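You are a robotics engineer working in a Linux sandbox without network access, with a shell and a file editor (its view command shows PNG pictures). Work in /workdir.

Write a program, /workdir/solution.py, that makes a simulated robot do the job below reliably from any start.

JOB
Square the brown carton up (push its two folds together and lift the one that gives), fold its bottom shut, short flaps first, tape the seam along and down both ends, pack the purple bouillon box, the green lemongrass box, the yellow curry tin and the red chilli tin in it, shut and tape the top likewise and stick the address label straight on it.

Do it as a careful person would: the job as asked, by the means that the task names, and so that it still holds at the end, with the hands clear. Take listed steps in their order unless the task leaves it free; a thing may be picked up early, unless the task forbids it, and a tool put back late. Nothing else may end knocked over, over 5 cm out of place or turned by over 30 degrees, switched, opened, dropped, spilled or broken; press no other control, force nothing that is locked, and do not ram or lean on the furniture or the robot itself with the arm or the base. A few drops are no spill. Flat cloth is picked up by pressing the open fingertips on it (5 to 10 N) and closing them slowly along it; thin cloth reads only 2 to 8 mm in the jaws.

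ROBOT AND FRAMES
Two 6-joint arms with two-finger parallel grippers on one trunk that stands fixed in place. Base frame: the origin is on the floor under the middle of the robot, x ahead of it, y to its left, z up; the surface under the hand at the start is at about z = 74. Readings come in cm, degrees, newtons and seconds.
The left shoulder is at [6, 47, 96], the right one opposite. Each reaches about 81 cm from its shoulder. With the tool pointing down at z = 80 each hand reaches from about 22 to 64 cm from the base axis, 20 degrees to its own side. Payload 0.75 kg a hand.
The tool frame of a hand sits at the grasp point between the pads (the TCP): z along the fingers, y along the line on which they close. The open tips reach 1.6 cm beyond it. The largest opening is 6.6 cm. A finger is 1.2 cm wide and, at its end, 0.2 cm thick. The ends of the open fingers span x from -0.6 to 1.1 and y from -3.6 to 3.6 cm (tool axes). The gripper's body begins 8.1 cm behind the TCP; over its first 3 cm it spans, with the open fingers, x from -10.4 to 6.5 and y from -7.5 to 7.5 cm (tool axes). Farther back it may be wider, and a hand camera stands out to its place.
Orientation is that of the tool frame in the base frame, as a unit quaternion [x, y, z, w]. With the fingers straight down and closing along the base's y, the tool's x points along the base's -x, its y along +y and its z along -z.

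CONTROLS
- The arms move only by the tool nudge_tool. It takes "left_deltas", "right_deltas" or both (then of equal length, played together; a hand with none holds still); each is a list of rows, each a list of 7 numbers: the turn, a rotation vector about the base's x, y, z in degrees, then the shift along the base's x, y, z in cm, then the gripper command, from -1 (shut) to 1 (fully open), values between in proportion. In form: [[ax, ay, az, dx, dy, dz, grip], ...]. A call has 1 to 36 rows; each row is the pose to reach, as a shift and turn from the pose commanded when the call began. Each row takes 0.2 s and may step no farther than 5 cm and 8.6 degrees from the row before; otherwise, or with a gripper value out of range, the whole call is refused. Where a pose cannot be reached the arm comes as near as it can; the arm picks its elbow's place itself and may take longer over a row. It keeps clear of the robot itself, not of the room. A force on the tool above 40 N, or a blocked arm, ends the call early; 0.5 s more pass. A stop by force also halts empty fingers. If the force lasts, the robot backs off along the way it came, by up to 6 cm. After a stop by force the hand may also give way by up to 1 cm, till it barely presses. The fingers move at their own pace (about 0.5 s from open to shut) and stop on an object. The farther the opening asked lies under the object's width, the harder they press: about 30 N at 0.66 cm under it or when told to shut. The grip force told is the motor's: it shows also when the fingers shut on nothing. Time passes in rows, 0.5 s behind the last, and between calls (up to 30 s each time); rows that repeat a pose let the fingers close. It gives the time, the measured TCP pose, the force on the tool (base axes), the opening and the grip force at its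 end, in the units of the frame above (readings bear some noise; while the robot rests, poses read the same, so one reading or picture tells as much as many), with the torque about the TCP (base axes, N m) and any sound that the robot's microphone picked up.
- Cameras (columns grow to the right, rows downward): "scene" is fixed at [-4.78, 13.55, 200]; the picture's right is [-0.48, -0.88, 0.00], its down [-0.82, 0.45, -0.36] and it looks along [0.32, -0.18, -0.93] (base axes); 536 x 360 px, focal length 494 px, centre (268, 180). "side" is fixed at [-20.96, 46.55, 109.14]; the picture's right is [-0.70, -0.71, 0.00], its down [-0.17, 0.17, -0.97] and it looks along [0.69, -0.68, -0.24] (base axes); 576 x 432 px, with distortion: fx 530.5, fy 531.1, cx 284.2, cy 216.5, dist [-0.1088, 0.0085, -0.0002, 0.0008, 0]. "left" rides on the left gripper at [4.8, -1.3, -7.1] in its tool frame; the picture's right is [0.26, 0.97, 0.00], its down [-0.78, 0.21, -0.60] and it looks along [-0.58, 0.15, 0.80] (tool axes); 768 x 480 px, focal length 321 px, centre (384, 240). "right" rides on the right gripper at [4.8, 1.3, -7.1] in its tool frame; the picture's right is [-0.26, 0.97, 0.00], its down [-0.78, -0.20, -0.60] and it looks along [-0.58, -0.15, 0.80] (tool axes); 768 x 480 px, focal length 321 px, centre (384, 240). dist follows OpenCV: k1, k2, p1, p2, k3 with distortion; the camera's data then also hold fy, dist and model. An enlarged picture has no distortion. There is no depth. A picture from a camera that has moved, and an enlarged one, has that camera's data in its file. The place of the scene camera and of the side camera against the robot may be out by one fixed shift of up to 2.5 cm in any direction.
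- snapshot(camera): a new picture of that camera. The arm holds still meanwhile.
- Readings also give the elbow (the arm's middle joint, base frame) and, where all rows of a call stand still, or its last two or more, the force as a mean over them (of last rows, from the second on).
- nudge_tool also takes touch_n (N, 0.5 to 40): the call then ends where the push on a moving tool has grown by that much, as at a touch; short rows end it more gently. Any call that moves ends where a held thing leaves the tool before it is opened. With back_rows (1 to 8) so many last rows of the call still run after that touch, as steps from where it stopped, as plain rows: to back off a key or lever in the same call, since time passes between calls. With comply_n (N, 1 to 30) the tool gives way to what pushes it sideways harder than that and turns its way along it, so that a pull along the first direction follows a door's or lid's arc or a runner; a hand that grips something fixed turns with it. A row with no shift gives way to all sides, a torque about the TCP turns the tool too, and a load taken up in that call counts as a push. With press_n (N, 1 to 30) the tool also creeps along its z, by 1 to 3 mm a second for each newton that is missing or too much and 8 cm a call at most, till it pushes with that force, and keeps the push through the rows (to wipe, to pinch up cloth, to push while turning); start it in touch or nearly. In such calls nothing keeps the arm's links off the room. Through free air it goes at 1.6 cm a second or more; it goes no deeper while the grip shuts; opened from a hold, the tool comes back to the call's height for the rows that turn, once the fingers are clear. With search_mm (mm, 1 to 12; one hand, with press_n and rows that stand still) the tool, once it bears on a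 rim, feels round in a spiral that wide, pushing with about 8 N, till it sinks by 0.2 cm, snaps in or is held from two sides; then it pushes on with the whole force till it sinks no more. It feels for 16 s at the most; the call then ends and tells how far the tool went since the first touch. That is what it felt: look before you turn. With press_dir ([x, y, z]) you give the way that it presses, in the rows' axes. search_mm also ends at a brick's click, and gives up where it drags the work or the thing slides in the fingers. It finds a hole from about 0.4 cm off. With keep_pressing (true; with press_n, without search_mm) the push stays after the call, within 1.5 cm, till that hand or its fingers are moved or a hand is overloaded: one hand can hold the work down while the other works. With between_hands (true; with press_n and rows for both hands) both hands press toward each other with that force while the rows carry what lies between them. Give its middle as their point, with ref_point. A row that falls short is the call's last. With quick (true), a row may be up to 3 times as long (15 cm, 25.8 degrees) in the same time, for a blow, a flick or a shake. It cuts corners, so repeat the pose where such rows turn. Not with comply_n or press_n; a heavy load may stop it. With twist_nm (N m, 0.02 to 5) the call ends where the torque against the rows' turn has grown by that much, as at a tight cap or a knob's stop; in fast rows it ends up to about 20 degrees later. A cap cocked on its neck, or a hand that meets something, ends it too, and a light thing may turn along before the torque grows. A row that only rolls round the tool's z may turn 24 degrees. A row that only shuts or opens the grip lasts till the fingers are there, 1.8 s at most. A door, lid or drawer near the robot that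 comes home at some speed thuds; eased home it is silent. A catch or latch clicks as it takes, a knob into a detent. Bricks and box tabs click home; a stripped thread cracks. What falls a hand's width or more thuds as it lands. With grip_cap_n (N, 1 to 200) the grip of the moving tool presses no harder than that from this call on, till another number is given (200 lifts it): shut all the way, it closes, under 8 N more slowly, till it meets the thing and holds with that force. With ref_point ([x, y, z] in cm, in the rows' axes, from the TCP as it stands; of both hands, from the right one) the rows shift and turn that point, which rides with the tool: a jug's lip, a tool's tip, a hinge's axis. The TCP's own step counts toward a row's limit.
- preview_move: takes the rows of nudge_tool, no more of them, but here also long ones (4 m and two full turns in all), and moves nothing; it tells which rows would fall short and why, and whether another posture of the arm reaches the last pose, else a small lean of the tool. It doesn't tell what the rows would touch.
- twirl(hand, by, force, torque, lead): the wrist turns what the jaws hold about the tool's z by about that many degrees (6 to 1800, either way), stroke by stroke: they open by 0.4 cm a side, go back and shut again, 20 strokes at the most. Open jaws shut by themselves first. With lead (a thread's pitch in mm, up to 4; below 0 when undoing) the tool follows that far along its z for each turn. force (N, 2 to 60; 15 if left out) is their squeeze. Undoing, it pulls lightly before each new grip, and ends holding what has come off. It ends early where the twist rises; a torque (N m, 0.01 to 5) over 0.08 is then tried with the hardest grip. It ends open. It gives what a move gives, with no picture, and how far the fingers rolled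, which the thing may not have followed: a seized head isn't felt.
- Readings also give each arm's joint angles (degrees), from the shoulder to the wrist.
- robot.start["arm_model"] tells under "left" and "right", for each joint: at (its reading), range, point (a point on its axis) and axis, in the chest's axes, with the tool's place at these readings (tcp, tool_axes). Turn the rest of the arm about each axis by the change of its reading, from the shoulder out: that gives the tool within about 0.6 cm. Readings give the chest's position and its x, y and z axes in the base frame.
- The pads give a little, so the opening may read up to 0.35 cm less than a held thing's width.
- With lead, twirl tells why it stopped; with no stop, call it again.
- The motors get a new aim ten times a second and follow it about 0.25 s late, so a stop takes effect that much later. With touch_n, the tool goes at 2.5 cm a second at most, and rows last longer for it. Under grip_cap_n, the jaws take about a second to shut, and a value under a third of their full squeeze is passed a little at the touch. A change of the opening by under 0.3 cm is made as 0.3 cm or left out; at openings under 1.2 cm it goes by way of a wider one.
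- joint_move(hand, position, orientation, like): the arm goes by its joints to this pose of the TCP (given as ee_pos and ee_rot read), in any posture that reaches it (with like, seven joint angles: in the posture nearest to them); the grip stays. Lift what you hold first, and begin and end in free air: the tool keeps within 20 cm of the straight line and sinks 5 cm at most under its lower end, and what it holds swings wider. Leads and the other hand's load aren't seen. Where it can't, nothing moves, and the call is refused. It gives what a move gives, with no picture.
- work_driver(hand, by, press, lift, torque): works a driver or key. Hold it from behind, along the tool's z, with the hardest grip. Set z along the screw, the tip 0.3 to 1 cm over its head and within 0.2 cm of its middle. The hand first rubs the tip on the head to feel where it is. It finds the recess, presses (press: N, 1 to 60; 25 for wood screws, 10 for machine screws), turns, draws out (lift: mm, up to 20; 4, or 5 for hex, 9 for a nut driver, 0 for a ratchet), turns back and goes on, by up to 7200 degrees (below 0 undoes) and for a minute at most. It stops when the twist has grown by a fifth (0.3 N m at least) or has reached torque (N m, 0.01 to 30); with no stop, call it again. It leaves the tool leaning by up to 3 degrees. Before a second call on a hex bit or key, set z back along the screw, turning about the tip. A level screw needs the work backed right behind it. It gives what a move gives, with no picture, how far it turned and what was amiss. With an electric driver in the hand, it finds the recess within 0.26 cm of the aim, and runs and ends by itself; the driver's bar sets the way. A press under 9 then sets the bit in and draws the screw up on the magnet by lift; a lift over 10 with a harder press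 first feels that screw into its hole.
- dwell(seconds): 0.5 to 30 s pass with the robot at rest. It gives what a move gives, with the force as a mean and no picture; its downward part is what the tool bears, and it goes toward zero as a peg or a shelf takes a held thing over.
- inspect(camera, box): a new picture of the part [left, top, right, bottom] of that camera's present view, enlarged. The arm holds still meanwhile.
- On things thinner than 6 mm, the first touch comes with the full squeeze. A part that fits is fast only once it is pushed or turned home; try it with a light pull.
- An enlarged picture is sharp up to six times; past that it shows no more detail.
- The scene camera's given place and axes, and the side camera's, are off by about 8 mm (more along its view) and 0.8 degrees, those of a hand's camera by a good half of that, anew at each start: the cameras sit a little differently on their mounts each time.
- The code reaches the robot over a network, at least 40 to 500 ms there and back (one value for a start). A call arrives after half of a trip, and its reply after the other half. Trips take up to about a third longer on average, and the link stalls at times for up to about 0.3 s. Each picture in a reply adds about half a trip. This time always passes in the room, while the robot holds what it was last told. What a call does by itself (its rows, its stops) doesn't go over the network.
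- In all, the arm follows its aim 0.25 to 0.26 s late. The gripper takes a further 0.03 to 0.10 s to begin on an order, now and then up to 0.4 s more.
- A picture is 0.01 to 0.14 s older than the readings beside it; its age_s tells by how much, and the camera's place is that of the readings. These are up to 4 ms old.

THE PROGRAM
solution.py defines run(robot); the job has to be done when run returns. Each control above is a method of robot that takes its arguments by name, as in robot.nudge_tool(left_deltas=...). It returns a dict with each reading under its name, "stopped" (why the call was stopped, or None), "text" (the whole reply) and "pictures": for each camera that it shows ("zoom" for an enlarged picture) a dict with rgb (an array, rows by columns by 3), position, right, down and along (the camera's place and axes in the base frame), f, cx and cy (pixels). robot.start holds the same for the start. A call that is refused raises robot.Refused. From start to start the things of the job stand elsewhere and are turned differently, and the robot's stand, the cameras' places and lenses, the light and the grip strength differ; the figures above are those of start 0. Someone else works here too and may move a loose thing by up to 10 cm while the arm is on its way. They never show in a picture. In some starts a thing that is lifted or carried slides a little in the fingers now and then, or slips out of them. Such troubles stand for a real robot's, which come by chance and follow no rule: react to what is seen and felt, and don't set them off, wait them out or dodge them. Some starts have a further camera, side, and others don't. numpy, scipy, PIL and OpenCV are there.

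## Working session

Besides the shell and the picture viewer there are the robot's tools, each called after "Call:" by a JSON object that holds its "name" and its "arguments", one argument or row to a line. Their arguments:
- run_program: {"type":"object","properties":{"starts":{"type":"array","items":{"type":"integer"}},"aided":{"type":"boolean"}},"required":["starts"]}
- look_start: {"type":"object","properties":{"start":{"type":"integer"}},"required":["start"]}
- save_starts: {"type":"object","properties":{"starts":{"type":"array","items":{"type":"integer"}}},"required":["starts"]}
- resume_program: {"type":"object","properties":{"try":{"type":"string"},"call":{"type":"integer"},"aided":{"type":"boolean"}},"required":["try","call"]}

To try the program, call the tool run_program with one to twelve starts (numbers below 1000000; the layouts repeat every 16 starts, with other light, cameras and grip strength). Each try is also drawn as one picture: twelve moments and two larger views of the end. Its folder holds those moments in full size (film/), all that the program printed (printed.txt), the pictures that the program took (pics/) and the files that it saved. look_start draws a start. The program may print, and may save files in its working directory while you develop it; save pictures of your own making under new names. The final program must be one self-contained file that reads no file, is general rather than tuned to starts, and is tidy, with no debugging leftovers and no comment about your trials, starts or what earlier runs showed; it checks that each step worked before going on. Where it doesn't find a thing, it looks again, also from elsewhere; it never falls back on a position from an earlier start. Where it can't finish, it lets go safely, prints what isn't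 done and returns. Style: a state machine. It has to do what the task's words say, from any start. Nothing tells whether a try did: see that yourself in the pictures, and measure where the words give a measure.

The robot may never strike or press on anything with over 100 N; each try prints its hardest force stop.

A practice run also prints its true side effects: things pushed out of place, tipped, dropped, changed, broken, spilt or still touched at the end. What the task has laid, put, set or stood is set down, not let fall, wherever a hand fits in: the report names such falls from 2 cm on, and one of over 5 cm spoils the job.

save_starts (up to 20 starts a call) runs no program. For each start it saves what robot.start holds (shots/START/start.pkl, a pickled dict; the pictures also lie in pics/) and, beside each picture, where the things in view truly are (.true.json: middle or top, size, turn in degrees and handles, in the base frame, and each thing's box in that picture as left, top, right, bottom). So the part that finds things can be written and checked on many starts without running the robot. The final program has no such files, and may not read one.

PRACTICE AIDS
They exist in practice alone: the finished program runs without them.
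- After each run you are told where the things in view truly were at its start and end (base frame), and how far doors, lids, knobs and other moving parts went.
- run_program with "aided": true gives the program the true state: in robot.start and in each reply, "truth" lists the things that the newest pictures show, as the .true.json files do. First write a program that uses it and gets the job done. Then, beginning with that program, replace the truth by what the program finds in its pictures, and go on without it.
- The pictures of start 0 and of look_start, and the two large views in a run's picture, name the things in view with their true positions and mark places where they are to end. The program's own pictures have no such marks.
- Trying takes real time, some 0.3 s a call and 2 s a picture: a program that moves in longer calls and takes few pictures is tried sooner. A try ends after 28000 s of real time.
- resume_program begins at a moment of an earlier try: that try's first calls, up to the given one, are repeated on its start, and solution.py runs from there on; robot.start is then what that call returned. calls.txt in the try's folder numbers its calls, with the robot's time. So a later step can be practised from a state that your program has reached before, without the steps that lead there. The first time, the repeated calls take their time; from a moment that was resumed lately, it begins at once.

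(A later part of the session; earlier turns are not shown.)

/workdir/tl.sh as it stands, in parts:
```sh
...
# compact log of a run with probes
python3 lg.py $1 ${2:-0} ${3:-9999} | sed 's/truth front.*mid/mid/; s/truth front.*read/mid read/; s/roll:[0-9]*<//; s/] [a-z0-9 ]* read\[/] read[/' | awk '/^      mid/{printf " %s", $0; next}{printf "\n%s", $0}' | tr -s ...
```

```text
truly, at the start (base frame, cm): brown carton middle [37.2, -6.5, 74.2], turned -88.0 degrees; purple bouillon box middle [46.4, 21.8, 75.6], turned 165.0 degrees; brown carton inside top [32.8, -6.7, 81.8], turned -88.0 degrees; green lemongrass box middle [31.7, 21.8, 75.7], turned -159.0 degrees; yellow curry tin middle [35.4, 10.9, 75.9], turned 41.0 degrees; red chilli tin middle [56.0, -1.8, 75.8], turned 156.0 degrees; address label middle [58.0, 18.8, 81.5], turned -80.0 degrees; brown carton left wall middle [37.1, -3.0, 74.8], turned to 2.0 degrees (shut 90.0, open 0.0); brown carton left bottom flap middle [28.6, -3.3, 74.8], turned to 0.0 degrees (shut 90.0, open 0.0); brown carton front bottom flap middle [28.3, -6.8, 74.2], turned to 0.0 degrees (shut 90.0, open 0.0); brown carton back wall middle [37.7, -21.5, 75.1], turned to 178.0 degrees (shut 90.0, open 0.0); brown carton back bottom flap middle [28.8, -21.8, 75.1], turned to 0.0 degrees (shut 90.0, open 0.0); brown carton left top flap middle [45.6, -2.8, 74.8], turned to 0.0 degrees (shut 90.0, open 0.0); brown carton front top flap middle [46.1, -6.3, 74.2], turned to 0.0 degrees (shut 90.0, open 0.0); brown carton back top flap middle [46.6, -21.2, 75.1], turned to 0.0 degrees (shut 90.0, open 0.0); blue toothpick holder middle [26.2, 38.5, 76.9], turned -90.0 degrees
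truly, at the end (base frame, cm): brown carton middle [48.7, -7.5, 79.2], turned -43.0 degrees; purple bouillon box middle [46.7, -10.4, 76.3], turned 130.0 degrees; brown carton inside top [43.5, -13.1, 74.8], turned -43.0 degrees; green lemongrass box middle [41.9, -16.2, 76.4], turned 137.0 degrees; yellow curry tin middle [46.9, -10.7, 79.8], turned -61.0 degrees; red chilli tin middle [41.1, -16.3, 79.9], turned 93.0 degrees; address label middle [45.9, -11.1, 84.5], turned -134.0 degrees; wooden leg middle [36.1, -69.4, 78.0], turned -90.0 degrees; wooden leg middle [36.1, -63.8, 78.0], turned -90.0 degrees; wooden leg middle [36.1, -75.0, 78.0], turned -90.0 degrees; wooden leg middle [36.1, -58.2, 78.0], turned -90.0 degrees; green dip pot middle [26.2, 62.2, 75.8], turned -90.0 degrees; thumb nut middle [29.1, -67.5, 74.6], turned -90.0 degrees; thumb nut middle [29.1, -61.9, 74.6], turned -90.0 degrees; snuffer lid middle [27.1, -75.4, 75.1], turned -90.0 degrees; broth cup lid middle [33.4, 58.0, 75.4], turned -90.0 degrees
truly, parts that move: brown carton left wall turns from 90 (shut) to 0 (open) degrees: 2 at the start, 2 to 135 on the way, 89.3 at the end; brown carton left bottom flap turns from 90 (shut) to 0 (open) degrees: 0 at the start, 0 to 156.5 on the way, 89.7 at the end; brown carton front bottom flap turns from 90 (shut) to 0 (open) degrees: 0 at the start, -1.5 to 90.4 on the way, 90 at the end; brown carton back wall turns from 90 (shut) to 0 (open) degrees: 178 at the start, 45 to 178 on the way, 90.7 at the end; brown carton back bottom flap turns from 90 (shut) to 0 (open) degrees: 0 at the start, -31 to 90.5 on the way, 90 at the end; brown carton left top flap turns from 90 (shut) to 0 (open) degrees: 0 at the start, 0 to 150.6 on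 the way, 91.1 at the end; brown carton front top flap turns from 90 (shut) to 0 (open) degrees: 0 at the start, -52.4 to 90.4 on the way, 90.4 at the end; brown carton back top flap turns from 90 (shut) to 0 (open) degrees: 0 at the start, -54 to 90.3 on the way, 90.1 at the end
pack: the arm found no way
tape: the blade did not cut the tape
The carton is packed, taped and labelled.

start 68: the program ran to its end; ended at 1150 s after 813 calls; force stops 0; side effects: none; picture: runs/116_start68/film.png
truly, at the start (base frame, cm): brown carton middle [38.2, -7.2, 74.2], turned -80.0 degrees; purple bouillon box middle [37.1, 15.9, 75.6], turned -93.0 degrees; brown carton inside top [33.8, -8.0, 81.8], turned -80.0 degrees; green lemongrass box middle [35.2, 26.6, 75.7], turned -9.0 degrees; yellow curry tin middle [47.3, 11.6, 75.9], turned 154.0 degrees; red chilli tin middle [47.1, 21.9, 75.8], turned 43.0 degrees; address label middle [57.5, 16.6, 81.5], turned -80.0 degrees; brown carton left wall middle [37.5, -3.8, 74.8], turned to 2.0 degrees (shut 90.0, open 0.0); brown carton left bottom flap middle [29.2, -5.3, 74.8], turned to 0.0 degrees (shut 90.0, open 0.0); brown carton front bottom flap middle [29.4, -8.8, 74.2], turned to 0.0 degrees (shut 90.0, open 0.0); blue toothpick holder middle [31.2, 38.5, 76.9], turned -90.0 degrees; brown carton left top flap middle [45.9, -2.3, 74.8], turned to 0.0 degrees (shut 90.0, open 0.0); brown carton back bottom flap middle [32.1, -23.6, 75.1], turned to 0.0 degrees (shut 90.0, open 0.0); label feeder middle [60.1, 17.0, 77.7], turned -80.0 degrees; brown carton front top flap middle [46.9, -5.7, 74.2], turned to 0.0 degrees (shut 90.0, open 0.0); black pepper shaker middle [38.4, 41.5, 76.8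], turned -90.0 degrees
truly, at the end (base frame, cm): brown carton middle [38.7, -17.4, 86.6], turned -32.0 degrees; purple bouillon box middle [37.1, 15.9, 75.6], turned -93.0 degrees; brown carton inside top [42.8, -10.9, 91.1], turned -32.0 degrees; green lemongrass box middle [35.2, 26.6, 75.7], turned -9.0 degrees; yellow curry tin middle [47.3, 11.6, 75.9], turned 154.0 degrees; red chilli tin middle [47.1, 21.9, 75.8], turned 43.0 degrees; address label middle [57.5, 16.6, 81.5], turned -80.0 degrees; wooden leg middle [41.1, -69.4, 78.0], turned -90.0 degrees; wooden leg middle [41.1, -63.8, 78.0], turned -90.0 degrees; wooden leg middle [41.1, -75.0, 78.0], turned -90.0 degrees; green dip pot middle [31.2, 62.2, 75.8], turned -90.0 degrees; wooden leg middle [41.1, -58.2, 78.0], turned -90.0 degrees; thumb nut middle [34.1, -67.5, 74.6], turned -90.0 degrees; snuffer lid middle [32.1, -75.4, 75.1], turned -90.0 degrees; thumb nut middle [34.1, -61.9, 74.6], turned -90.0 degrees; broth cup lid middle [38.4, 58.0, 75.4], turned -90.0 degrees
truly, parts that move: brown carton left wall turns from 90 (shut) to 0 (open) degrees: 2 at the start, 2 to 135 on the way, 87.4 at the end; brown carton left bottom flap turns from 90 (shut) to 0 (open) degrees: 0 at the start, 0 to 153.6 on the way, 91.3 at the end; brown carton front bottom flap turns from 90 (shut) to 0 (open) degrees: 0 at the start, 0 to 90.4 on the way, 90.2 at the end; brown carton left top flap turns from 90 (shut) to 0 (open) degrees: 0 at the start, 0 to 0 on the way, -0 at the end; brown carton back bottom flap turns from 90 (shut) to 0 (open) degrees: 0 at the start, -29.2 to 90.5 on the way, 90.4 at the end; brown carton front top flap turns from 90 (shut) to 0 (open) degrees: 0 at the start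, -0.7 to 10.5 on the way, 3.3 at the end; brown carton back wall turns from 90 (shut) to 0 (open) degrees: 178 at the start, 45 to 178 on the way, 92.6 at the end; brown carton right bottom flap turns from 90 (shut) to 0 (open) degrees: -0 at the start, -0.1 to 157.5 on the way, 95.5 at the end
tape: the tape does not stick to the wall
tape: the tape does not stick to the wall
tape: the tape does not stick to the wall
tape: the tape does not stick to the wall
tape: the tape does not stick to the wall
tape: the tape does not stick to the wall
Not done: tape its bottom, pack the goods, fold its top, tape its top, stick the label on.

start 69: the program ran to its end; ended at 1139 s after 782 calls; force stops 0; side effects: none; picture: runs/116_start69/film.png
truly, at the start (base frame, cm): brown carton middle [37.3, -12.5, 74.2], turned -80.0 degrees; purple bouillon box middle [39.0, 12.4, 75.6], turned 7.0 degrees; brown carton inside top [32.9, -13.3, 81.8], turned -80.0 degrees; green lemongrass box middle [26.5, 11.8, 75.7], turned 120.0 degrees; yellow curry tin middle [43.1, 4.2, 75.9], turned -90.0 degrees; red chilli tin middle [56.9, -12.1, 75.8], turned -135.0 degrees; address label middle [57.0, 12.3, 81.5], turned -114.0 degrees; brown carton left bottom flap middle [28.3, -10.5, 74.8], turned to 0.0 degrees (shut 90.0, open 0.0); blue toothpick holder middle [26.2, 28.5, 76.9], turned -90.0 degrees; brown carton front bottom flap middle [28.5, -14.1, 74.2], turned to 0.0 degrees (shut 90.0, open 0.0); brown carton left wall middle [36.7, -9.1, 74.8], turned to 2.0 degrees (shut 90.0, open 0.0); black pepper shaker middle [33.4, 31.5, 76.8], turned -90.0 degrees; brown carton back bottom flap middle [31.2, -28.8, 75.1], turned to 0.0 degrees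 (shut 90.0, open 0.0); brown carton back wall middle [39.9, -27.3, 75.1], turned to 178.0 degrees (shut 90.0, open 0.0); brown carton left top flap middle [45.0, -7.6, 74.8], turned to 0.0 degrees (shut 90.0, open 0.0); brown carton front top flap middle [46.0, -11.0, 74.2], turned to 0.0 degrees (shut 90.0, open 0.0)
truly, at the end (base frame, cm): brown carton middle [47.3, -8.6, 79.2], turned -46.0 degrees; purple bouillon box middle [44.8, -12.2, 76.3], turned -47.0 degrees; brown carton inside top [41.7, -14.0, 74.8], turned -46.0 degrees; green lemongrass box middle [39.6, -16.4, 76.4], turned -45.0 degrees; yellow curry tin middle [45.6, -10.9, 79.8], turned -21.0 degrees; red chilli tin middle [39.0, -16.8, 79.9], turned 101.0 degrees; address label middle [44.3, -12.0, 84.5], turned -136.0 degrees; wooden leg middle [36.1, -68.2, 78.0], turned -90.0 degrees; wooden leg middle [36.1, -73.8, 78.0], turned -90.0 degrees; wooden leg middle [36.1, -79.4, 78.0], turned -90.0 degrees; thumb nut middle [29.1, -66.3, 74.6], turned -90.0 degrees; thumb nut middle [29.1, -71.9, 74.6], turned -90.0 degrees; wooden leg middle [36.1, -85.0, 78.0], turned -90.0 degrees; thumb nut middle [29.1, -77.5, 74.6], turned -90.0 degrees; steel drip dish middle [49.6, -68.5, 75.0], turned -90.0 degrees; snuffer lid middle [27.1, -85.4, 75.1], turned -90.0 degrees
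truly, parts that move: brown carton left bottom flap turns from 90 (shut) to 0 (open) degrees: 0 at the start, 0 to 154.1 on the way, 89.7 at the end; brown carton front bottom flap turns from 90 (shut) to 0 (open) degrees: 0 at the start, -1.3 to 90.4 on the way, 90 at the end; brown carton left wall turns from 90 (shut) to 0 (open) degrees: 2 at the start, 2 to 135 on the way, 87.5 at the end; brown carton back bottom flap turns from 90 (shut) to 0 (open) degrees: 0 at the start, -29.5 to 90.5 on the way, 90 at the end; brown carton back wall turns from 90 (shut) to 0 (open) degrees: 178 at the start, 45 to 178 on the way, 92.5 at the end; brown carton left top flap turns from 90 (shut) to 0 (open) degrees: 0 at the start, 0 to 154.1 on the way, 91.7 at the end; brown carton front top flap turns from 90 (shut) to 0 (open) degrees: 0 at the start, -53.1 to 90.4 on the way, 90.4 at the end; brown carton back top flap turns from 90 (shut) to 0 (open) degrees: 0 at the start, -53.6 to 90.4 on the way, 90.3 at the end
make_room: the red chilli tin is not where it was
The carton is packed, taped and labelled.

start 70: the program ran to its end; ended at 1162 s after 712 calls; force stops 0; side effects: none; picture: runs/116_start70/film.png
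truly, at the start (base frame, cm): purple bouillon box middle [31.8, 18.1, 75.6], turned 37.0 degrees; brown carton inside top [33.2, -4.1, 81.8], turned -102.0 degrees; green lemongrass box middle [44.8, 26.2, 75.7], turned -152.0 degrees; yellow curry tin middle [45.3, 13.7, 75.9], turned 52.0 degrees; red chilli tin middle [55.3, 8.2, 75.8], turned 130.0 degrees; address label middle [60.6, 20.3, 81.5], turned -89.0 degrees; label feeder middle [63.2, 20.3, 77.7], turned -89.0 degrees; black pepper shaker middle [33.4, 41.5, 76.8], turned -90.0 degrees; brown carton back wall middle [34.4, -19.7, 75.1], turned to 178.0 degrees (shut 90.0, open 0.0); brown carton back bottom flap middle [25.7, -17.9, 75.1], turned to 0.0 degrees (shut 90.0, open 0.0); brown carton right wall middle [33.7, -23.2, 74.4], turned to 2.0 degrees (shut 90.0, open 0.0); brown carton front bottom flap middle [28.8, -3.2, 74.2], turned to 0.0 degrees (shut 90.0, open 0.0); brown carton left wall middle [38.2, -1.6, 74.8], turned to 2.0 degrees (shut 90.0, open 0.0); brown carton right bottom flap middle [25.4, -21.4, 74.4], turned to -0.0 degrees (shut 90.0, open 0.0); brown carton left bottom flap middle [29.9, 0.1, 74.8], turned to 0.0 degrees (shut 90.0, open 0.0); brown carton back top flap middle [43.1, -21.5, 75.1], turned to 0.0 degrees (shut 90.0, open 0.0)
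truly, at the end (base frame, cm): brown carton middle [47.0, -8.2, 79.2], turned -44.0 degrees; purple bouillon box middle [44.3, -10.6, 76.3], turned -37.0 degrees; brown carton inside top [41.7, -13.7, 74.8], turned -44.0 degrees; green lemongrass box middle [39.2, -16.1, 76.4], turned -43.0 degrees; yellow curry tin middle [44.2, -9.8, 79.8], turned 127.0 degrees; red chilli tin middle [39.2, -15.7, 79.9], turned -141.0 degrees; address label middle [44.2, -11.8, 84.5], turned -133.0 degrees; wooden leg middle [36.1, -63.8, 78.0], turned -90.0 degrees; wooden leg middle [36.1, -58.2, 78.0], turned -90.0 degrees; green dip pot middle [26.2, 62.2, 75.8], turned -90.0 degrees; thumb nut middle [29.1, -61.9, 74.6], turned -90.0 degrees; broth cup lid middle [33.4, 58.0, 75.4], turned -90.0 degrees; thumb nut middle [29.1, -56.3, 74.6], turned -90.0 degrees; yellow dip pot middle [26.2, 53.5, 75.8], turned -90.0 degrees; white salt shaker middle [33.4, 49.0, 76.8], turned -90.0 degrees; black support ring middle [50.1, -74.5, 74.5], turned -90.0 degrees
truly, parts that move: brown carton back wall turns from 90 (shut) to 0 (open) degrees: 178 at the start, 45 to 178 on the way, 92.5 at the end; brown carton back bottom flap turns from 90 (shut) to 0 (open) degrees: 0 at the start, -27.2 to 90.5 on the way, 90 at the end; brown carton right wall turns from 90 (shut) to 0 (open) degrees: 2 at the start, 2 to 89.7 on the way, 87.5 at the end; brown carton front bottom flap turns from 90 (shut) to 0 (open) degrees: 0 at the start, -1.5 to 90.4 on the way, 90 at the end; brown carton left wall turns from 90 (shut) to 0 (open) degrees: 2 at the start, 2 to 135 on the way, 87.5 at the end; brown carton right bottom flap turns from 90 (shut) to 0 (open) degrees: -0 at the start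, -0.1 to 157.5 on the way, 89.7 at the end; brown carton left bottom flap turns from 90 (shut) to 0 (open) degrees: 0 at the start, 0 to 156.5 on the way, 89.7 at the end; brown carton back top flap turns from 90 (shut) to 0 (open) degrees: 0 at the start, -54 to 90.4 on the way, 90.3 at the end
The carton is packed, taped and labelled.

start 71: the program ran to its end; ended at 1124 s after 784 calls; force stops 0; side effects: none; picture: runs/116_start71/film.png
truly, at the start (base frame, cm): purple bouillon box middle [26.9, -7.8, 75.6], turned 107.0 degrees; brown carton inside top [45.0, -16.4, 81.8], turned -107.0 degrees; green lemongrass box middle [26.4, 12.0, 75.7], turned -57.0 degrees; yellow curry tin middle [42.3, 2.2, 75.9], turned -106.0 degrees; red chilli tin middle [44.3, 13.0, 75.8], turned 22.0 degrees; address label middle [55.7, 8.0, 81.5], turned -66.0 degrees; brown carton front bottom flap middle [40.8, -15.1, 74.2], turned to 0.0 degrees (shut 90.0, open 0.0); brown carton left bottom flap middle [42.2, -11.9, 74.8], turned to 0.0 degrees (shut 90.0, open 0.0); brown carton back bottom flap middle [36.3, -29.4, 75.1], turned to 0.0 degrees (shut 90.0, open 0.0); blue toothpick holder middle [26.2, 28.5, 76.9], turned -90.0 degrees; brown carton right bottom flap middle [35.6, -32.9, 74.4], turned to -0.0 degrees (shut 90.0, open 0.0); black pepper shaker middle [33.4, 31.5, 76.8], turned -90.0 degrees; brown carton left wall middle [50.3, -14.4, 74.8], turned to 2.0 degrees (shut 90.0, open 0.0); label feeder middle [58.1, 9.0, 77.7], turned -66.0 degrees; brown carton back wall middle [44.8, -32.1, 75.1], turned to 178.0 degrees (shut 90.0, open 0.0); brown carton right wall middle [43.7, -35.5, 74.4], turned to 2.0 degrees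 (shut 90.0, open 0.0)
truly, at the end (base frame, cm): purple bouillon box middle [42.0, -11.2, 76.3], turned -46.0 degrees; brown carton inside top [39.7, -13.4, 74.8], turned -45.0 degrees; green lemongrass box middle [37.3, -15.6, 76.4], turned -43.0 degrees; yellow curry tin middle [42.0, -10.3, 79.8], turned 146.0 degrees; red chilli tin middle [37.5, -15.7, 79.9], turned 119.0 degrees; address label middle [55.7, 8.0, 81.5], turned -66.0 degrees; wooden leg middle [36.1, -79.4, 78.0], turned -90.0 degrees; wooden leg middle [36.1, -85.0, 78.0], turned -90.0 degrees; green dip pot middle [26.2, 52.2, 75.8], turned -90.0 degrees; snuffer lid middle [27.1, -85.4, 75.1], turned -90.0 degrees; steel drip dish middle [49.6, -68.5, 75.0], turned -90.0 degrees; red tape gun middle [41.8, -50.9, 76.9], turned -2.0 degrees; broth cup lid middle [33.4, 48.0, 75.4], turned -90.0 degrees; thumb nut middle [35.6, -90.7, 74.6], turned -90.0 degrees; brass flame cover middle [28.1, -93.8, 74.9], turned -90.0 degrees; black support ring middle [50.1, -84.5, 74.5], turned -90.0 degrees
truly, parts that move: brown carton front bottom flap turns from 90 (shut) to 0 (open) degrees: 0 at the start, -0.1 to 90.3 on the way, 90.1 at the end; brown carton left bottom flap turns from 90 (shut) to 0 (open) degrees: 0 at the start, 0 to 152.9 on the way, 89.8 at the end; brown carton back bottom flap turns from 90 (shut) to 0 (open) degrees: 0 at the start, -28.3 to 90.5 on the way, 90.1 at the end; brown carton right bottom flap turns from 90 (shut) to 0 (open) degrees: -0 at the start, -0.1 to 157.5 on the way, 89.8 at the end; brown carton left wall turns from 90 (shut) to 0 (open) degrees: 2 at the start, 2 to 135 on the way, 87.4 at the end; brown carton back wall turns from 90 (shut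) to 0 (open) degrees: 178 at the start, 45 to 178 on the way, 92.6 at the end; brown carton right wall turns from 90 (shut) to 0 (open) degrees: 2 at the start, 2 to 135 on the way, 87.4 at the end; brown carton left top flap turns from 90 (shut) to 0 (open) degrees: 0 at the start, 0 to 154.4 on the way, 91.9 at the end
make_room: the carton did not follow the hand
stand_up: the back flap is not between the fingers
long_flaps: the long flaps are not shut
long_flaps: out of the right arm's reach
long_flaps: out of the right arm's reach
long_flaps: out of the right arm's reach
long_flaps: out of the right arm's reach
long_flaps: out of the right arm's reach
Not done: fold its top, tape its top, stick the label on.

start 76: the program ran to its end; ended at 1161 s after 762 calls; force stops 0; side effects: none; picture: runs/116_start76/film.png
truly, at the start (base frame, cm): brown carton middle [44.7, -16.9, 74.2], turned -100.0 degrees; purple bouillon box middle [27.9, 3.5, 75.6], turned -11.0 degrees; brown carton inside top [40.3, -16.2, 81.8], turned -100.0 degrees; green lemongrass box middle [28.2, 14.9, 75.7], turned -58.0 degrees; yellow curry tin middle [42.8, 2.9, 75.9], turned -108.0 degrees; red chilli tin middle [41.8, 12.6, 75.8], turned 168.0 degrees; address label middle [52.9, 11.5, 81.5], turned -93.0 degrees; brown carton back bottom flap middle [33.4, -30.3, 75.1], turned to 0.0 degrees (shut 90.0, open 0.0); brown carton front bottom flap middle [35.9, -15.5, 74.2], turned to 0.0 degrees (shut 90.0, open 0.0); brown carton back wall middle [42.2, -31.7, 75.1], turned to 178.0 degrees (shut 90.0, open 0.0); brown carton right bottom flap middle [33.2, -33.8, 74.4], turned to -0.0 degrees (shut 90.0, open 0.0); brown carton left bottom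 flap middle [36.9, -12.1, 74.8], turned to 0.0 degrees (shut 90.0, open 0.0); brown carton right wall middle [41.6, -35.2, 74.4], turned to 2.0 degrees (shut 90.0, open 0.0); brown carton left wall middle [45.2, -13.5, 74.8], turned to 2.0 degrees (shut 90.0, open 0.0); label feeder middle [55.5, 11.3, 77.7], turned -93.0 degrees; blue toothpick holder middle [26.2, 28.5, 76.9], turned -90.0 degrees
truly, at the end (base frame, cm): brown carton middle [46.6, -6.4, 79.2], turned -39.0 degrees; purple bouillon box middle [44.7, -9.3, 76.3], turned -38.0 degrees; brown carton inside top [41.8, -12.4, 74.8], turned -39.0 degrees; green lemongrass box middle [39.1, -14.9, 76.4], turned -40.0 degrees; yellow curry tin middle [44.8, -9.2, 79.8], turned -144.0 degrees; red chilli tin middle [39.0, -15.2, 79.9], turned -111.0 degrees; address label middle [44.3, -10.4, 84.5], turned -129.0 degrees; wooden leg middle [36.1, -68.2, 78.0], turned -90.0 degrees; wooden leg middle [36.1, -73.8, 78.0], turned -90.0 degrees; wooden leg middle [36.1, -79.4, 78.0], turned -90.0 degrees; thumb nut middle [29.1, -66.3, 74.6], turned -90.0 degrees; thumb nut middle [29.1, -71.9, 74.6], turned -90.0 degrees; wooden leg middle [36.1, -85.0, 78.0], turned -90.0 degrees; thumb nut middle [29.1, -77.5, 74.6], turned -90.0 degrees; green dip pot middle [26.2, 52.2, 75.8], turned -90.0 degrees; snuffer lid middle [27.1, -85.4, 75.1], turned -90.0 degrees
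truly, parts that move: brown carton back bottom flap turns from 90 (shut) to 0 (open) degrees: 0 at the start, -17.5 to 90.4 on the way, 90 at the end; brown carton front bottom flap turns from 90 (shut) to 0 (open) degrees: 0 at the start, -1.5 to 90.4 on the way, 90 at the end; brown carton back wall turns from 90 (shut) to 0 (open) degrees: 178 at the start, 45 to 178 on the way, 92.5 at the end; brown carton right bottom flap turns from 90 (shut) to 0 (open) degrees: -0 at the start, -0.7 to 156.9 on the way, 89.7 at the end; brown carton left bottom flap turns from 90 (shut) to 0 (open) degrees: 0 at the start, 0 to 152.7 on the way, 89.7 at the end; brown carton right wall turns from 90 (shut) to 0 (open) degrees: 2 at the start, 2 to 88.3 on the way, 87.5 at the end; brown carton left wall turns from 90 (shut) to 0 (open) degrees: 2 at the start, 2 to 135 on the way, 87.5 at the end; brown carton back top flap turns from 90 (shut) to 0 (open) degrees: 0 at the start, -53.8 to 90.5 on the way, 90.3 at the end
The carton is packed, taped and labelled.

start 77: the program ran to its end; ended at 791 s after 466 calls; force stops 0; side effects: none; picture: runs/116_start77/film.png
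truly, at the start (base frame, cm): brown carton middle [42.7, -23.6, 74.2], turned -82.0 degrees; purple bouillon box middle [33.8, -0.9, 75.6], turned 157.0 degrees; brown carton inside top [38.3, -24.2, 81.8], turned -82.0 degrees; green lemongrass box middle [32.9, 10.7, 75.7], turned -48.0 degrees; yellow curry tin middle [44.5, -6.1, 75.9], turned -116.0 degrees; red chilli tin middle [52.9, 10.4, 75.8], turned -53.0 degrees; address label middle [61.4, 6.8, 81.5], turned -93.0 degrees; brown carton front bottom flap middle [33.9, -24.9, 74.2], turned to 0.0 degrees (shut 90.0, open 0.0); brown carton left bottom flap middle [33.8, -21.4, 74.8], turned to 0.0 degrees (shut 90.0, open 0.0); brown carton back bottom flap middle [36.1, -39.7, 75.1], turned to 0.0 degrees (shut 90.0, open 0.0); brown carton left wall middle [42.2, -20.1, 74.8], turned to 2.0 degrees (shut 90.0, open 0.0); brown carton back wall middle [44.9, -38.4, 75.1], turned to 178.0 degrees (shut 90.0, open 0.0); brown carton right bottom flap middle [37.0, -43.1, 74.4], turned to -0.0 degrees (shut 90.0, open 0.0); brown carton right wall middle [45.4, -41.9, 74.4], turned to 2.0 degrees (shut 90.0, open 0.0); brown carton left top flap middle [50.6, -18.9, 74.8], turned to 0.0 degrees (shut 90.0, open 0.0); brown carton front top flap middle [51.5, -22.3, 74.2], turned to 0.0 degrees (shut 90.0, open 0.0)
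truly, at the end (base frame, cm): brown carton middle [45.4, -8.8, 79.2], turned -46.0 degrees; purple bouillon box middle [43.5, 7.3, 75.6], turned 76.0 degrees; brown carton inside top [39.9, -14.1, 74.8], turned -46.0 degrees; green lemongrass box middle [32.9, 10.7, 75.7], turned -48.0 degrees; yellow curry tin middle [49.8, 2.9, 75.9], turned -36.0 degrees; red chilli tin middle [52.9, 10.4, 75.8], turned -53.0 degrees; address label middle [61.4, 6.8, 81.5], turned -93.0 degrees; wooden leg middle [41.1, -73.2, 78.0], turned -90.0 degrees; wooden leg middle [41.1, -78.8, 78.0], turned -90.0 degrees; thumb nut middle [34.1, -71.3, 74.6], turned -90.0 degrees; thumb nut middle [34.1, -76.9, 74.6], turned -90.0 degrees; wooden leg middle [41.1, -84.4, 78.0], turned -90.0 degrees; thumb nut middle [34.1, -82.5, 74.6], turned -90.0 degrees; wooden leg middle [41.1, -90.0, 78.0], turned -90.0 degrees; green dip pot middle [31.2, 47.2, 75.8], turned -90.0 degrees; snuffer lid middle [32.1, -90.4, 75.1], turned -90.0 degrees
truly, parts that move: brown carton front bottom flap turns from 90 (shut) to 0 (open) degrees: 0 at the start, -0.2 to 90.4 on the way, 90.2 at the end; brown carton left bottom flap turns from 90 (shut) to 0 (open) degrees: 0 at the start, 0 to 152.3 on the way, 92 at the end; brown carton back bottom flap turns from 90 (shut) to 0 (open) degrees: 0 at the start, -28.7 to 90.4 on the way, 90.4 at the end; brown carton left wall turns from 90 (shut) to 0 (open) degrees: 2 at the start, 2 to 135 on the way, 87.4 at the end; brown carton back wall turns from 90 (shut) to 0 (open) degrees: 178 at the start, 45 to 178 on the way, 92.6 at the end; brown carton right bottom flap turns from 90 (shut) to 0 (open) degrees: -0 at the start, -0.3 to 156.4 on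 the way, 94.4 at the end; brown carton right wall turns from 90 (shut) to 0 (open) degrees: 2 at the start, 2 to 135 on the way, 87.4 at the end; brown carton left top flap turns from 90 (shut) to 0 (open) degrees: 0 at the start, 0 to 0 on the way, -0 at the end
pack: no way to get at the purple bouillon box
pack: no way to get at the purple bouillon box
pack: no way to get at the purple bouillon box
pack: no way to get at the purple bouillon box
pack: no way to get at the purple bouillon box
pack: no way to get at the purple bouillon box
Not done: pack the goods, fold its top, tape its top, stick the label on.

start 78: the program ran to its end; ended at 1130 s after 791 calls; force stops 0; side effects: none; picture: runs/116_start78/film.png
truly, at the start (base frame, cm): brown carton middle [45.7, -15.0, 74.2], turned -107.0 degrees; purple bouillon box middle [33.1, 17.8, 75.6], turned -164.0 degrees; brown carton inside top [41.4, -13.7, 81.8], turned -107.0 degrees; green lemongrass box middle [38.8, 5.1, 75.7], turned -9.0 degrees; yellow curry tin middle [50.1, 3.6, 75.9], turned 94.0 degrees; red chilli tin middle [54.8, 19.6, 75.8], turned -161.0 degrees; address label middle [59.1, 6.7, 81.5], turned -92.0 degrees; brown carton back bottom flap middle [32.9, -26.8, 75.1], turned to 0.0 degrees (shut 90.0, open 0.0); brown carton back wall middle [41.4, -29.3, 75.1], turned to 178.0 degrees (shut 90.0, open 0.0); brown carton front bottom flap middle [37.2, -12.4, 74.2], turned to 0.0 degrees (shut 90.0, open 0.0); brown carton left bottom flap middle [38.6, -9.2, 74.8], turned to 0.0 degrees (shut 90.0, open 0.0); brown carton left wall middle [46.7, -11.6, 74.8], turned to 2.0 degrees (shut 90.0, open 0.0); blue toothpick holder middle [31.2,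 33.5, 76.9], turned -90.0 degrees; brown carton back top flap middle [49.9, -31.9, 75.1], turned to 0.0 degrees (shut 90.0, open 0.0); brown carton front top flap middle [54.2, -17.5, 74.2], turned to 0.0 degrees (shut 90.0, open 0.0); brown carton left top flap middle [54.8, -14.0, 74.8], turned to 0.0 degrees (shut 90.0, open 0.0)
truly, at the end (base frame, cm): brown carton middle [35.1, -18.8, 86.6], turned -39.0 degrees; purple bouillon box middle [33.1, 17.8, 75.6], turned -164.0 degrees; brown carton inside top [40.0, -12.8, 91.1], turned -39.0 degrees; green lemongrass box middle [38.8, 5.1, 75.7], turned -9.0 degrees; yellow curry tin middle [49.3, 13.1, 75.9], turned 92.0 degrees; red chilli tin middle [54.8, 19.6, 75.8], turned -161.0 degrees; address label middle [59.1, 6.7, 81.5], turned -92.0 degrees; wooden leg middle [41.1, -68.8, 78.0], turned -90.0 degrees; wooden leg middle [41.1, -74.4, 78.0], turned -90.0 degrees; wooden leg middle [41.1, -63.2, 78.0], turned -90.0 degrees; wooden leg middle [41.1, -80.0, 78.0], turned -90.0 degrees; thumb nut middle [34.1, -66.9, 74.6], turned -90.0 degrees; thumb nut middle [34.1, -72.5, 74.6], turned -90.0 degrees; green dip pot middle [31.2, 57.2, 75.8], turned -90.0 degrees; thumb nut middle [34.1, -61.3, 74.6], turned -90.0 degrees; snuffer lid middle [32.1, -80.4, 75.1], turned -90.0 degrees
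truly, parts that move: brown carton back bottom flap turns from 90 (shut) to 0 (open) degrees: 0 at the start, -27.1 to 90.5 on the way, 90.4 at the end; brown carton back wall turns from 90 (shut) to 0 (open) degrees: 178 at the start, 45 to 178 on the way, 92.6 at the end; brown carton front bottom flap turns from 90 (shut) to 0 (open) degrees: 0 at the start, -1.3 to 90.4 on the way, 90.1 at the end; brown carton left bottom flap turns from 90 (shut) to 0 (open) degrees: 0 at the start, 0 to 158.4 on the way, 94 at the end; brown carton left wall turns from 90 (shut) to 0 (open) degrees: 2 at the start, 2 to 135 on the way, 87.4 at the end; brown carton back top flap turns from 90 (shut) to 0 (open) degrees: 0 at the start, -1.7 to 2.9 on the way, 1.1 at the end; brown carton front top flap turns from 90 (shut) to 0 (open) degrees: 0 at the start, 0 to 10.6 on the way, 1.1 at the end; brown carton left top flap turns from 90 (shut) to 0 (open) degrees: 0 at the start, 0 to 0 on the way, 0 at the end
make_room: the yellow curry tin is not where it was
tape: the tape does not stick to the wall
tape: the tape does not stick to the wall
tape: the tape does not stick to the wall
tape: the tape does not stick to the wall
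tape: the tape does not stick to the wall
tape: the tape does not stick to the wall
Not done: tape its bottom, pack the goods, fold its top, tape its top, stick the label on.

start 79: the program ran to its end; ended at 1183 s after 699 calls; force stops 0; side effects: st leg tipped; st leg was pushed out of place; st leg was pushed out of place; st leg was pushed out of place; picture: runs/116_start79/film.png
truly, at the start (base frame, cm): brown carton middle [45.5, -8.9, 74.2], turned -102.0 degrees; purple bouillon box middle [31.0, 7.4, 75.6], turned 2.0 degrees; brown carton inside top [41.2, -8.0, 81.8], turned -102.0 degrees; green lemongrass box middle [35.3, 17.6, 75.7], turned 170.0 degrees; yellow curry tin middle [47.6, 11.3, 75.9], turned 104.0 degrees; red chilli tin middle [47.9, 21.3, 75.8], turned 159.0 degrees; address label middle [58.3, 16.7, 81.5], turned -80.0 degrees; brown carton front bottom flap middle [36.8, -7.2, 74.2], turned to 0.0 degrees (shut 90.0, open 0.0); brown carton left bottom flap middle [37.9, -3.8, 74.8], turned to 0.0 degrees (shut 90.0, open 0.0); brown carton back bottom flap middle [33.8, -21.8, 75.1], turned to 0.0 degrees (shut 90.0, open 0.0); brown carton left wall middle [46.2, -5.5, 74.8], turned to 2.0 degrees (shut 90.0, open 0.0); brown carton back wall middle [42.5, -23.6, 75.1], turned to 178.0 degrees (shut 90.0, open 0.0); brown carton right bottom flap middle [33.5, -25.4, 74.4], turned to -0.0 degrees (shut 90.0, open 0.0); blue toothpick holder middle [26.2, 33.5, 76.9], turned -90.0 degrees; black pepper shaker middle [33.4, 36.5, 76.8], turned -90.0 degrees; brown carton left top flap middle [54.5, -7.2, 74.8], turned to 0.0 degrees (shut 90.0, open 0.0)
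truly, at the end (base frame, cm): brown carton middle [45.6, -7.7, 79.2], turned -40.0 degrees; purple bouillon box middle [43.1, -10.4, 76.3], turned 151.0 degrees; brown carton inside top [40.7, -13.6, 74.8], turned -40.0 degrees; green lemongrass box middle [38.8, -16.5, 76.4], turned -40.0 degrees; yellow curry tin middle [43.6, -9.9, 79.8], turned -176.0 degrees; red chilli tin middle [38.7, -16.5, 79.9], turned -118.0 degrees; address label middle [43.4, -11.7, 84.5], turned -132.0 degrees; wooden leg middle [37.8, -74.3, 78.0], turned -84.0 degrees; wooden leg middle [35.3, -78.2, 78.0], turned -41.0 degrees; wooden leg middle [36.1, -80.1, 78.0], turned -86.0 degrees; red tape gun middle [40.4, -63.3, 76.9], turned 116.0 degrees; wooden leg middle [33.1, -71.4, 75.0], turned -14.0 degrees; thumb nut middle [29.1, -66.9, 74.6], turned -90.0 degrees; thumb nut middle [29.1, -72.5, 74.6], turned -90.0 degrees; thumb nut middle [29.1, -61.3, 74.6], turned -90.0 degrees; snuffer lid middle [27.1, -80.4, 75.1], turned -90.0 degrees
truly, parts that move: brown carton front bottom flap turns from 90 (shut) to 0 (open) degrees: 0 at the start, -1.5 to 90.4 on the way, 90 at the end; brown carton left bottom flap turns from 90 (shut) to 0 (open) degrees: 0 at the start, 0 to 155.1 on the way, 89.7 at the end; brown carton back bottom flap turns from 90 (shut) to 0 (open) degrees: 0 at the start, -26.8 to 90.4 on the way, 90 at the end; brown carton left wall turns from 90 (shut) to 0 (open) degrees: 2 at the start, 2 to 135 on the way, 87.5 at the end; brown carton back wall turns from 90 (shut) to 0 (open) degrees: 178 at the start, 45 to 178 on the way, 92.5 at the end; brown carton right bottom flap turns from 90 (shut) to 0 (open) degrees: -0 at the start, -0.4 to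 155.8 on the way, 89.7 at the end; brown carton left top flap turns from 90 (shut) to 0 (open) degrees: 0 at the start, -0.1 to 154.3 on the way, 91.2 at the end; brown carton front top flap turns from 90 (shut) to 0 (open) degrees: 0 at the start, -53.2 to 90.4 on the way, 90.4 at the end
return_gun: stopped in row 36 (right hand): the held thing left the tool; the commanded pose is now the measured one
The carton is packed, taped and labelled.
```

```bash
cd /workdir; for s in 68 78; do awk '/== hang_gun/{n++} n==1' runs/116_start$s/log.txt | grep -v 'inspe\|snaps' | head -44 | sed 's/roll:[0-9]*<//; s/nudge //; s/truth front.*mid/mid/; s/ | tin[^|]*//' | awk 'NR<12 || /fit|heard|!!|mid/ || NR%3==0' | cut -c1-175; echo; done
```

```text
== hang_gun at call 222 t 308 cpu 12
223 310s hang_gun:1694 R7 tip[56.6 -26.4 111.5] lag[-0.1 0.2 0.9] a1 F[-8 -2 -9] w2.17
    fit 225_056 tape share 0.26 n 50 x[0.3 -0.1 0.5 0.1 23.2 -0. ] sd 0.18 roll [55.7 -32. 104.7] roller [48.7 -31.5 95. ] | gun [56.0, -29.9, 107.9] -126.0 t67
226 311s hang_gun:1700 R2 tip[56.5 -26.3 111.6] lag[-0.1 0.1 0.8] a1 F[-11 -3 -10] w2.20
227 313s hang_gun:1701 R8 tip[54 -29.3 109.1] lag[-0.1 -0 0.6] a1 F[-0 0 -2] w2.20
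228 314s hang_gun:1702 R2 tip[54 -29.3 109 ] lag[-0 -0 0.7] a1 F[-4 -2 -6] w2.17
229 316s hang_gun:1694 R7 tip[56.5 -26.4 111.5] lag[-0 0.2 0.9] a2 F[-1 -0 -2] w2.17
    fit 231_057 tape share 0.50 n 103 x[1. -0.3 0.3 -1.6 -2.4 0.3] sd 0.14 roll [57.9 -29.7 103. ] roller [53.6 -25.8 92.5] | gun [57.2, -28.7, 106.8] -16.0 t91
232 318s hang_gun:1705 R2 tip[56.4 -25.8 112.6] lag[-0.1 0 1 ] a1 F[-11 -3 -10] w2.17
    fit 234_058 tape share 0.51 n 106 x[0. -0.1 -0.1 -1. -0.2 -0.4] sd 0.15 roll [57.8 -29.4 104.3] roller [53.4 -25.8 93.7] | gun [56.9, -28.2, 108.1] -55.0 t89
== tape at call 232 t 318 cpu 13
235 320s tape:1765 R5 tip[57.3 -26.4 106.9] lag[0.1 0.2 1 ] a2 F[1 0 -1] w2.17 M[-14 8 3]
237 322s tape:1766 R2 tip[55.7 -24.5 105.6] lag[-0.8 1.7 1.3] a3 F[15 2 -1] w2.19 M[-22 -71 6] | heard: rip
238 323s tape:1766 R3 tip[57.4 -25.8 105.9] lag[-0.1 0.2 1 ] a1 F[-11 -2 -8] w2.19 M[17 7 -9]
240 325s tape:1766 R2 tip[55.4 -24.5 108.3] lag[-0.8 1.5 1.4] a3 F[15 1 1] w2.19 M[-9 -62 4] | heard: rip
241 326s tape:1766 R3 tip[57 -26 108.8] lag[0 0.3 0.9] a2 F[-11 -3 -9] w2.19 M[22 4 -10]
    fit 244_059 card share 0.73 n 236 x[40.6 -14.2 -40.9 85.3 90. 90. 90. 90. -0.7 -0.3 0.8 -4. ] sd 0.12
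      mid[41. -14.3 86.6] b90 f90 l91 r96 sq87
    fit 246_060 tape share 0.51 n 97 x[0.1 0.3 0.1 -0.6 -0.1 0.1] sd 0.15 roll [52. -23.9 104.8] roller [47.8 -20.7 94. ] | gun [51.5, -23.0, 108.7] -54.0 t89
247 335s tape:1770 R21 tip[44.4 -14.8 112.2] lag[-0.2 0.5 -0.7] a1 F[6 4 9] w2.17 M[-27 0 2] | heard: rip, rip, rip
248 338s tape:1775 L13 tip[38.1 -3.7 99.7] lag[-0.1 -0.1 -0 ] a0 F[4 -10 1] w6.59
    fit 252_061 card share 0.78 n 228 x[40.9 -14.6 -40.7 87.3 90. 90. 90. 90. -0.7 -0.3 0.1 -1. ] sd 0.05
      mid[41. -14.4 86.6] b90 f90 l91 r96 sq87
253 350s tape:1780 R27 tip[34.9 -6.5 113.5] lag[0 0 0.8] a1 F[-4 -8 -10] w2.17 M[25 7 2] | heard: rip, rip, rip
254 353s tape:1781 R12 tip[20.1 6.2 106.7] lag[0.3 -0 1.1] a2 F[1 -12 -6] w2.17 M[-4 49 13]
    fit 256_062 tape share 0.49 n 42 x[0. 0.1 -0. -3.6 7. -3.4] sd 0.32 roll [24.8 -1.6 104.4] roller [27.6 -6.6 93.8] | gun [22.8, 1.6, 105.9] -43.0 t91
258 356s tape:1783 R2 tip[23.4 4.1 104.2] lag[-0 0.1 1.4] a1 F[-2 13 -4] w2.17 M[-9 20 -24]
    fit 261_063 tape share 0.33 n 27 x[-0.2 0.1 0.2 -1.3 3.6 -0.8] sd 0.34 roll [25.2 -1.1 102.1] roller [28.9 -5.4 91.5] | gun [23.2, 2.0, 103.7] -35.0 t98
262 358s tape:1783 R2 tip[20.3 6.1 103.8] lag[-0 -0 1.6] a2 F[-2 14 -6] w2.17 M[-14 36 -19]
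    fit 266_064 tape share 0.37 n 31 x[0.1 0.1 0. -2.8 4.3 -2. ] sd 0.33 roll [25.3 -1.4 101.7] roller [28.7 -5.9 91.1] | gun [23.5, 1.9, 103.4] -31.0 t101
269 364s tape:1783 R4 tip[20.1 6.2 104.4] lag[0.1 -0 1 ] a1 F[1 -11 -5] w2.17 M[5 34 22]
    fit 271_065 tape share 0.34 n 27 x[0.3 -0. 0.3 -2.3 4.1 -1.5] sd 0.33 roll [25.5 -1.5 101.4] roller [29. -6. 90.8] | gun [23.6, 2.2, 103.4] -28.0 t105

== hang_gun at call 229 t 315 cpu 15
230 317s hang_gun:1694 R7 tip[56.1 -27.2 111.4] lag[-0 -0 1] a1 F[-9 -2 -10] w2.18
    fit 232_061 tape share 0.39 n 85 x[0.8 -0.2 0.1 -0.2 -1.7 -0.6] sd 0.23 roll [57.4 -30.7 103.6] roller [53.3 -26.9 93. ] | gun [56.0, -30.6, 107.1] -18.0 t91
233 318s hang_gun:1705 R2 tip[56.3 -26.7 112.1] lag[-0.1 0 0.9] a1 F[-10 -3 -9] w2.18
    fit 235_062 tape share 0.38 n 83 x[0.2 -0. -0.1 -0.6 -1.1 -0.5] sd 0.23 roll [57.3 -30.5 104.3] roller [53.2 -26.8 93.7] | gun [56.0, -30.2, 107.8] -71.0 t89
== tape at call 233 t 318 cpu 15
236 320s tape:1765 R5 tip[57.4 -27 106.6] lag[-0 0.1 0.7] a1 F[0 0 -1] w2.18 M[-20 3 6]
237 321s tape:1766 R2 tip[57.1 -26.6 104.9] lag[0 -0.1 1.1] a2 F[13 3 -1] w2.18 M[-23 6 8]
238 322s tape:1766 R2 tip[55.7 -25.2 105.4] lag[-0.7 1.3 1.1] a2 F[12 -0 -3] w2.21 M[-3 -68 -2]
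239 324s tape:1766 R3 tip[57.3 -27 105.6] lag[0.1 0.2 0.9] a1 F[-11 -2 -8] w2.18 M[15 -2 -5]
    fit 241_063 tape share 0.35 n 76 x[0.4 -0.2 0.3 1. 0.7 -0.1] sd 0.24 roll [57.2 -30.3 97. ] roller [51.8 -25.7 87.3] | gun [56.4, -30.1, 101.1] 153.0 t88
242 325s tape:1766 R2 tip[57.3 -26.6 106.4] lag[0 0.1 0.9] a1 F[-11 -1 -9] w2.18 M[13 -19 -9]
243 326s tape:1766 R2 tip[55.5 -24.7 106 ] lag[-1 1.5 1 ] a2 F[16 0 -2] w2.28 M[-27 -67 11] | heard: rip
245 329s tape:1766 R3 tip[57.2 -26.4 108.7] lag[-0.1 0.1 0.9] a1 F[-11 -2 -9] w2.18 M[23 -3 -10]
246 330s tape:1766 R2 tip[55.5 -25 108.4] lag[-1 1.7 1.2] a3 F[16 1 0] w2.24 M[-22 -72 11] | heard: rip
248 334s tape:1767 R11 tip[50.9 -20.7 113.4] lag[-0 -0.2 0.9] a2 F[12 6 2] w2.18 M[-19 22 4]
    fit 250_064 card share 0.70 n 261 x[40.7 -15. -42.1 87.9 90. 90. 90. 90. 1.4 -2.8 2.6 1.1] sd 0.04
      mid[40.5 -15.4 86.6] b90 f90 l94 r95 sq87
    fit 252_065 tape share 0.39 n 85 x[-0.2 -0. 0.2 -0.9 -0.5 0.2] sd 0.20 roll [52.3 -24.6 105.2] roller [48.2 -21.2 94.4] | gun [50.8, -24.3, 108.9] -61.0 t89
253 340s tape:1770 R22 tip[44 -15.3 111.9] lag[0 0.2 -0.9] a1 F[6 3 8] w2.18 M[-7 21 1] | heard: rip, rip, rip
255 345s tape:1777 joint L0 tip[44.9 -1.5 95.5] q[41 35 66 41 55 24]
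    fit 258_066 card share 0.78 n 253 x[40.7 -15.1 -41.9 88.2 90. 90. 90. 90. 1.4 -2.8 2.2 0.6] sd 0.05
      mid[40.5 -15.5 86.6] b90 f90 l94 r95 sq87
259 355s tape:1780 R27 tip[34.6 -6.7 113.1] lag[0.2 -0.1 0.7] a1 F[-3 -7 -9] w2.18 M[30 8 2] | heard: rip, rip, rip
    fit 262_067 tape share 0.88 n 84 x[0.3 0.2 -0.1 -3.4 4.9 0.5] sd 0.30 roll [24.4 -2.1 103.6] roller [27.5 -6.4 92.8] | gun [22.2, 0.7, 105.4] -45.0 t90
265 362s tape:1783 R3 tip[20.7 6.4 104 ] lag[0.6 -0 1.1] a1 F[2 -12 -4] w2.18 M[11 34 21]
    fit 267_068 tape share 0.85 n 82 x[0.2 0.2 0.1 -3.8 2.1 0.7] sd 0.28 roll [25.5 -1.5 101.2] roller [29. -5.4 90.3] | gun [23.2, 1.4, 103.5] -39.0 t94
269 364s tape:1783 R2 tip[24.6 4.1 103.4] lag[-0 -0.1 1.7] a2 F[-1 13 -6] w2.18 M[-6 35 -28]
    fit 272_069 tape share 0.79 n 73 x[0.2 -0. -0. -2.9 1.1 0.7] sd 0.28 roll [25.7 -1.7 101.1] roller [29.3 -5.5 90.3] | gun [23.4, 1.4, 103.7] -37.0 t97
273 367s tape:1783 R2 tip[21 6.6 104 ] lag[0.3 -0.2 1 ] a2 F[0 1 -3] w2.18 M[-17 46 17]
274 368s tape:1783 R2 tip[24.8 3.9 103.5] lag[0.1 0 1.5] a2 F[-1 13 -7] w2.18 M[-3 39 -28] | heard: snap
    fit 277_070 tape share 0.72 n 67 x[0.2 -0.1 -0.1 -3. 1.2 0.8] sd 0.29 roll [25.6 -1.9 100.9] roller [29.2 -5.7 90.1] | gun [23.4, 1.3, 103.8] -37.0 t98
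```

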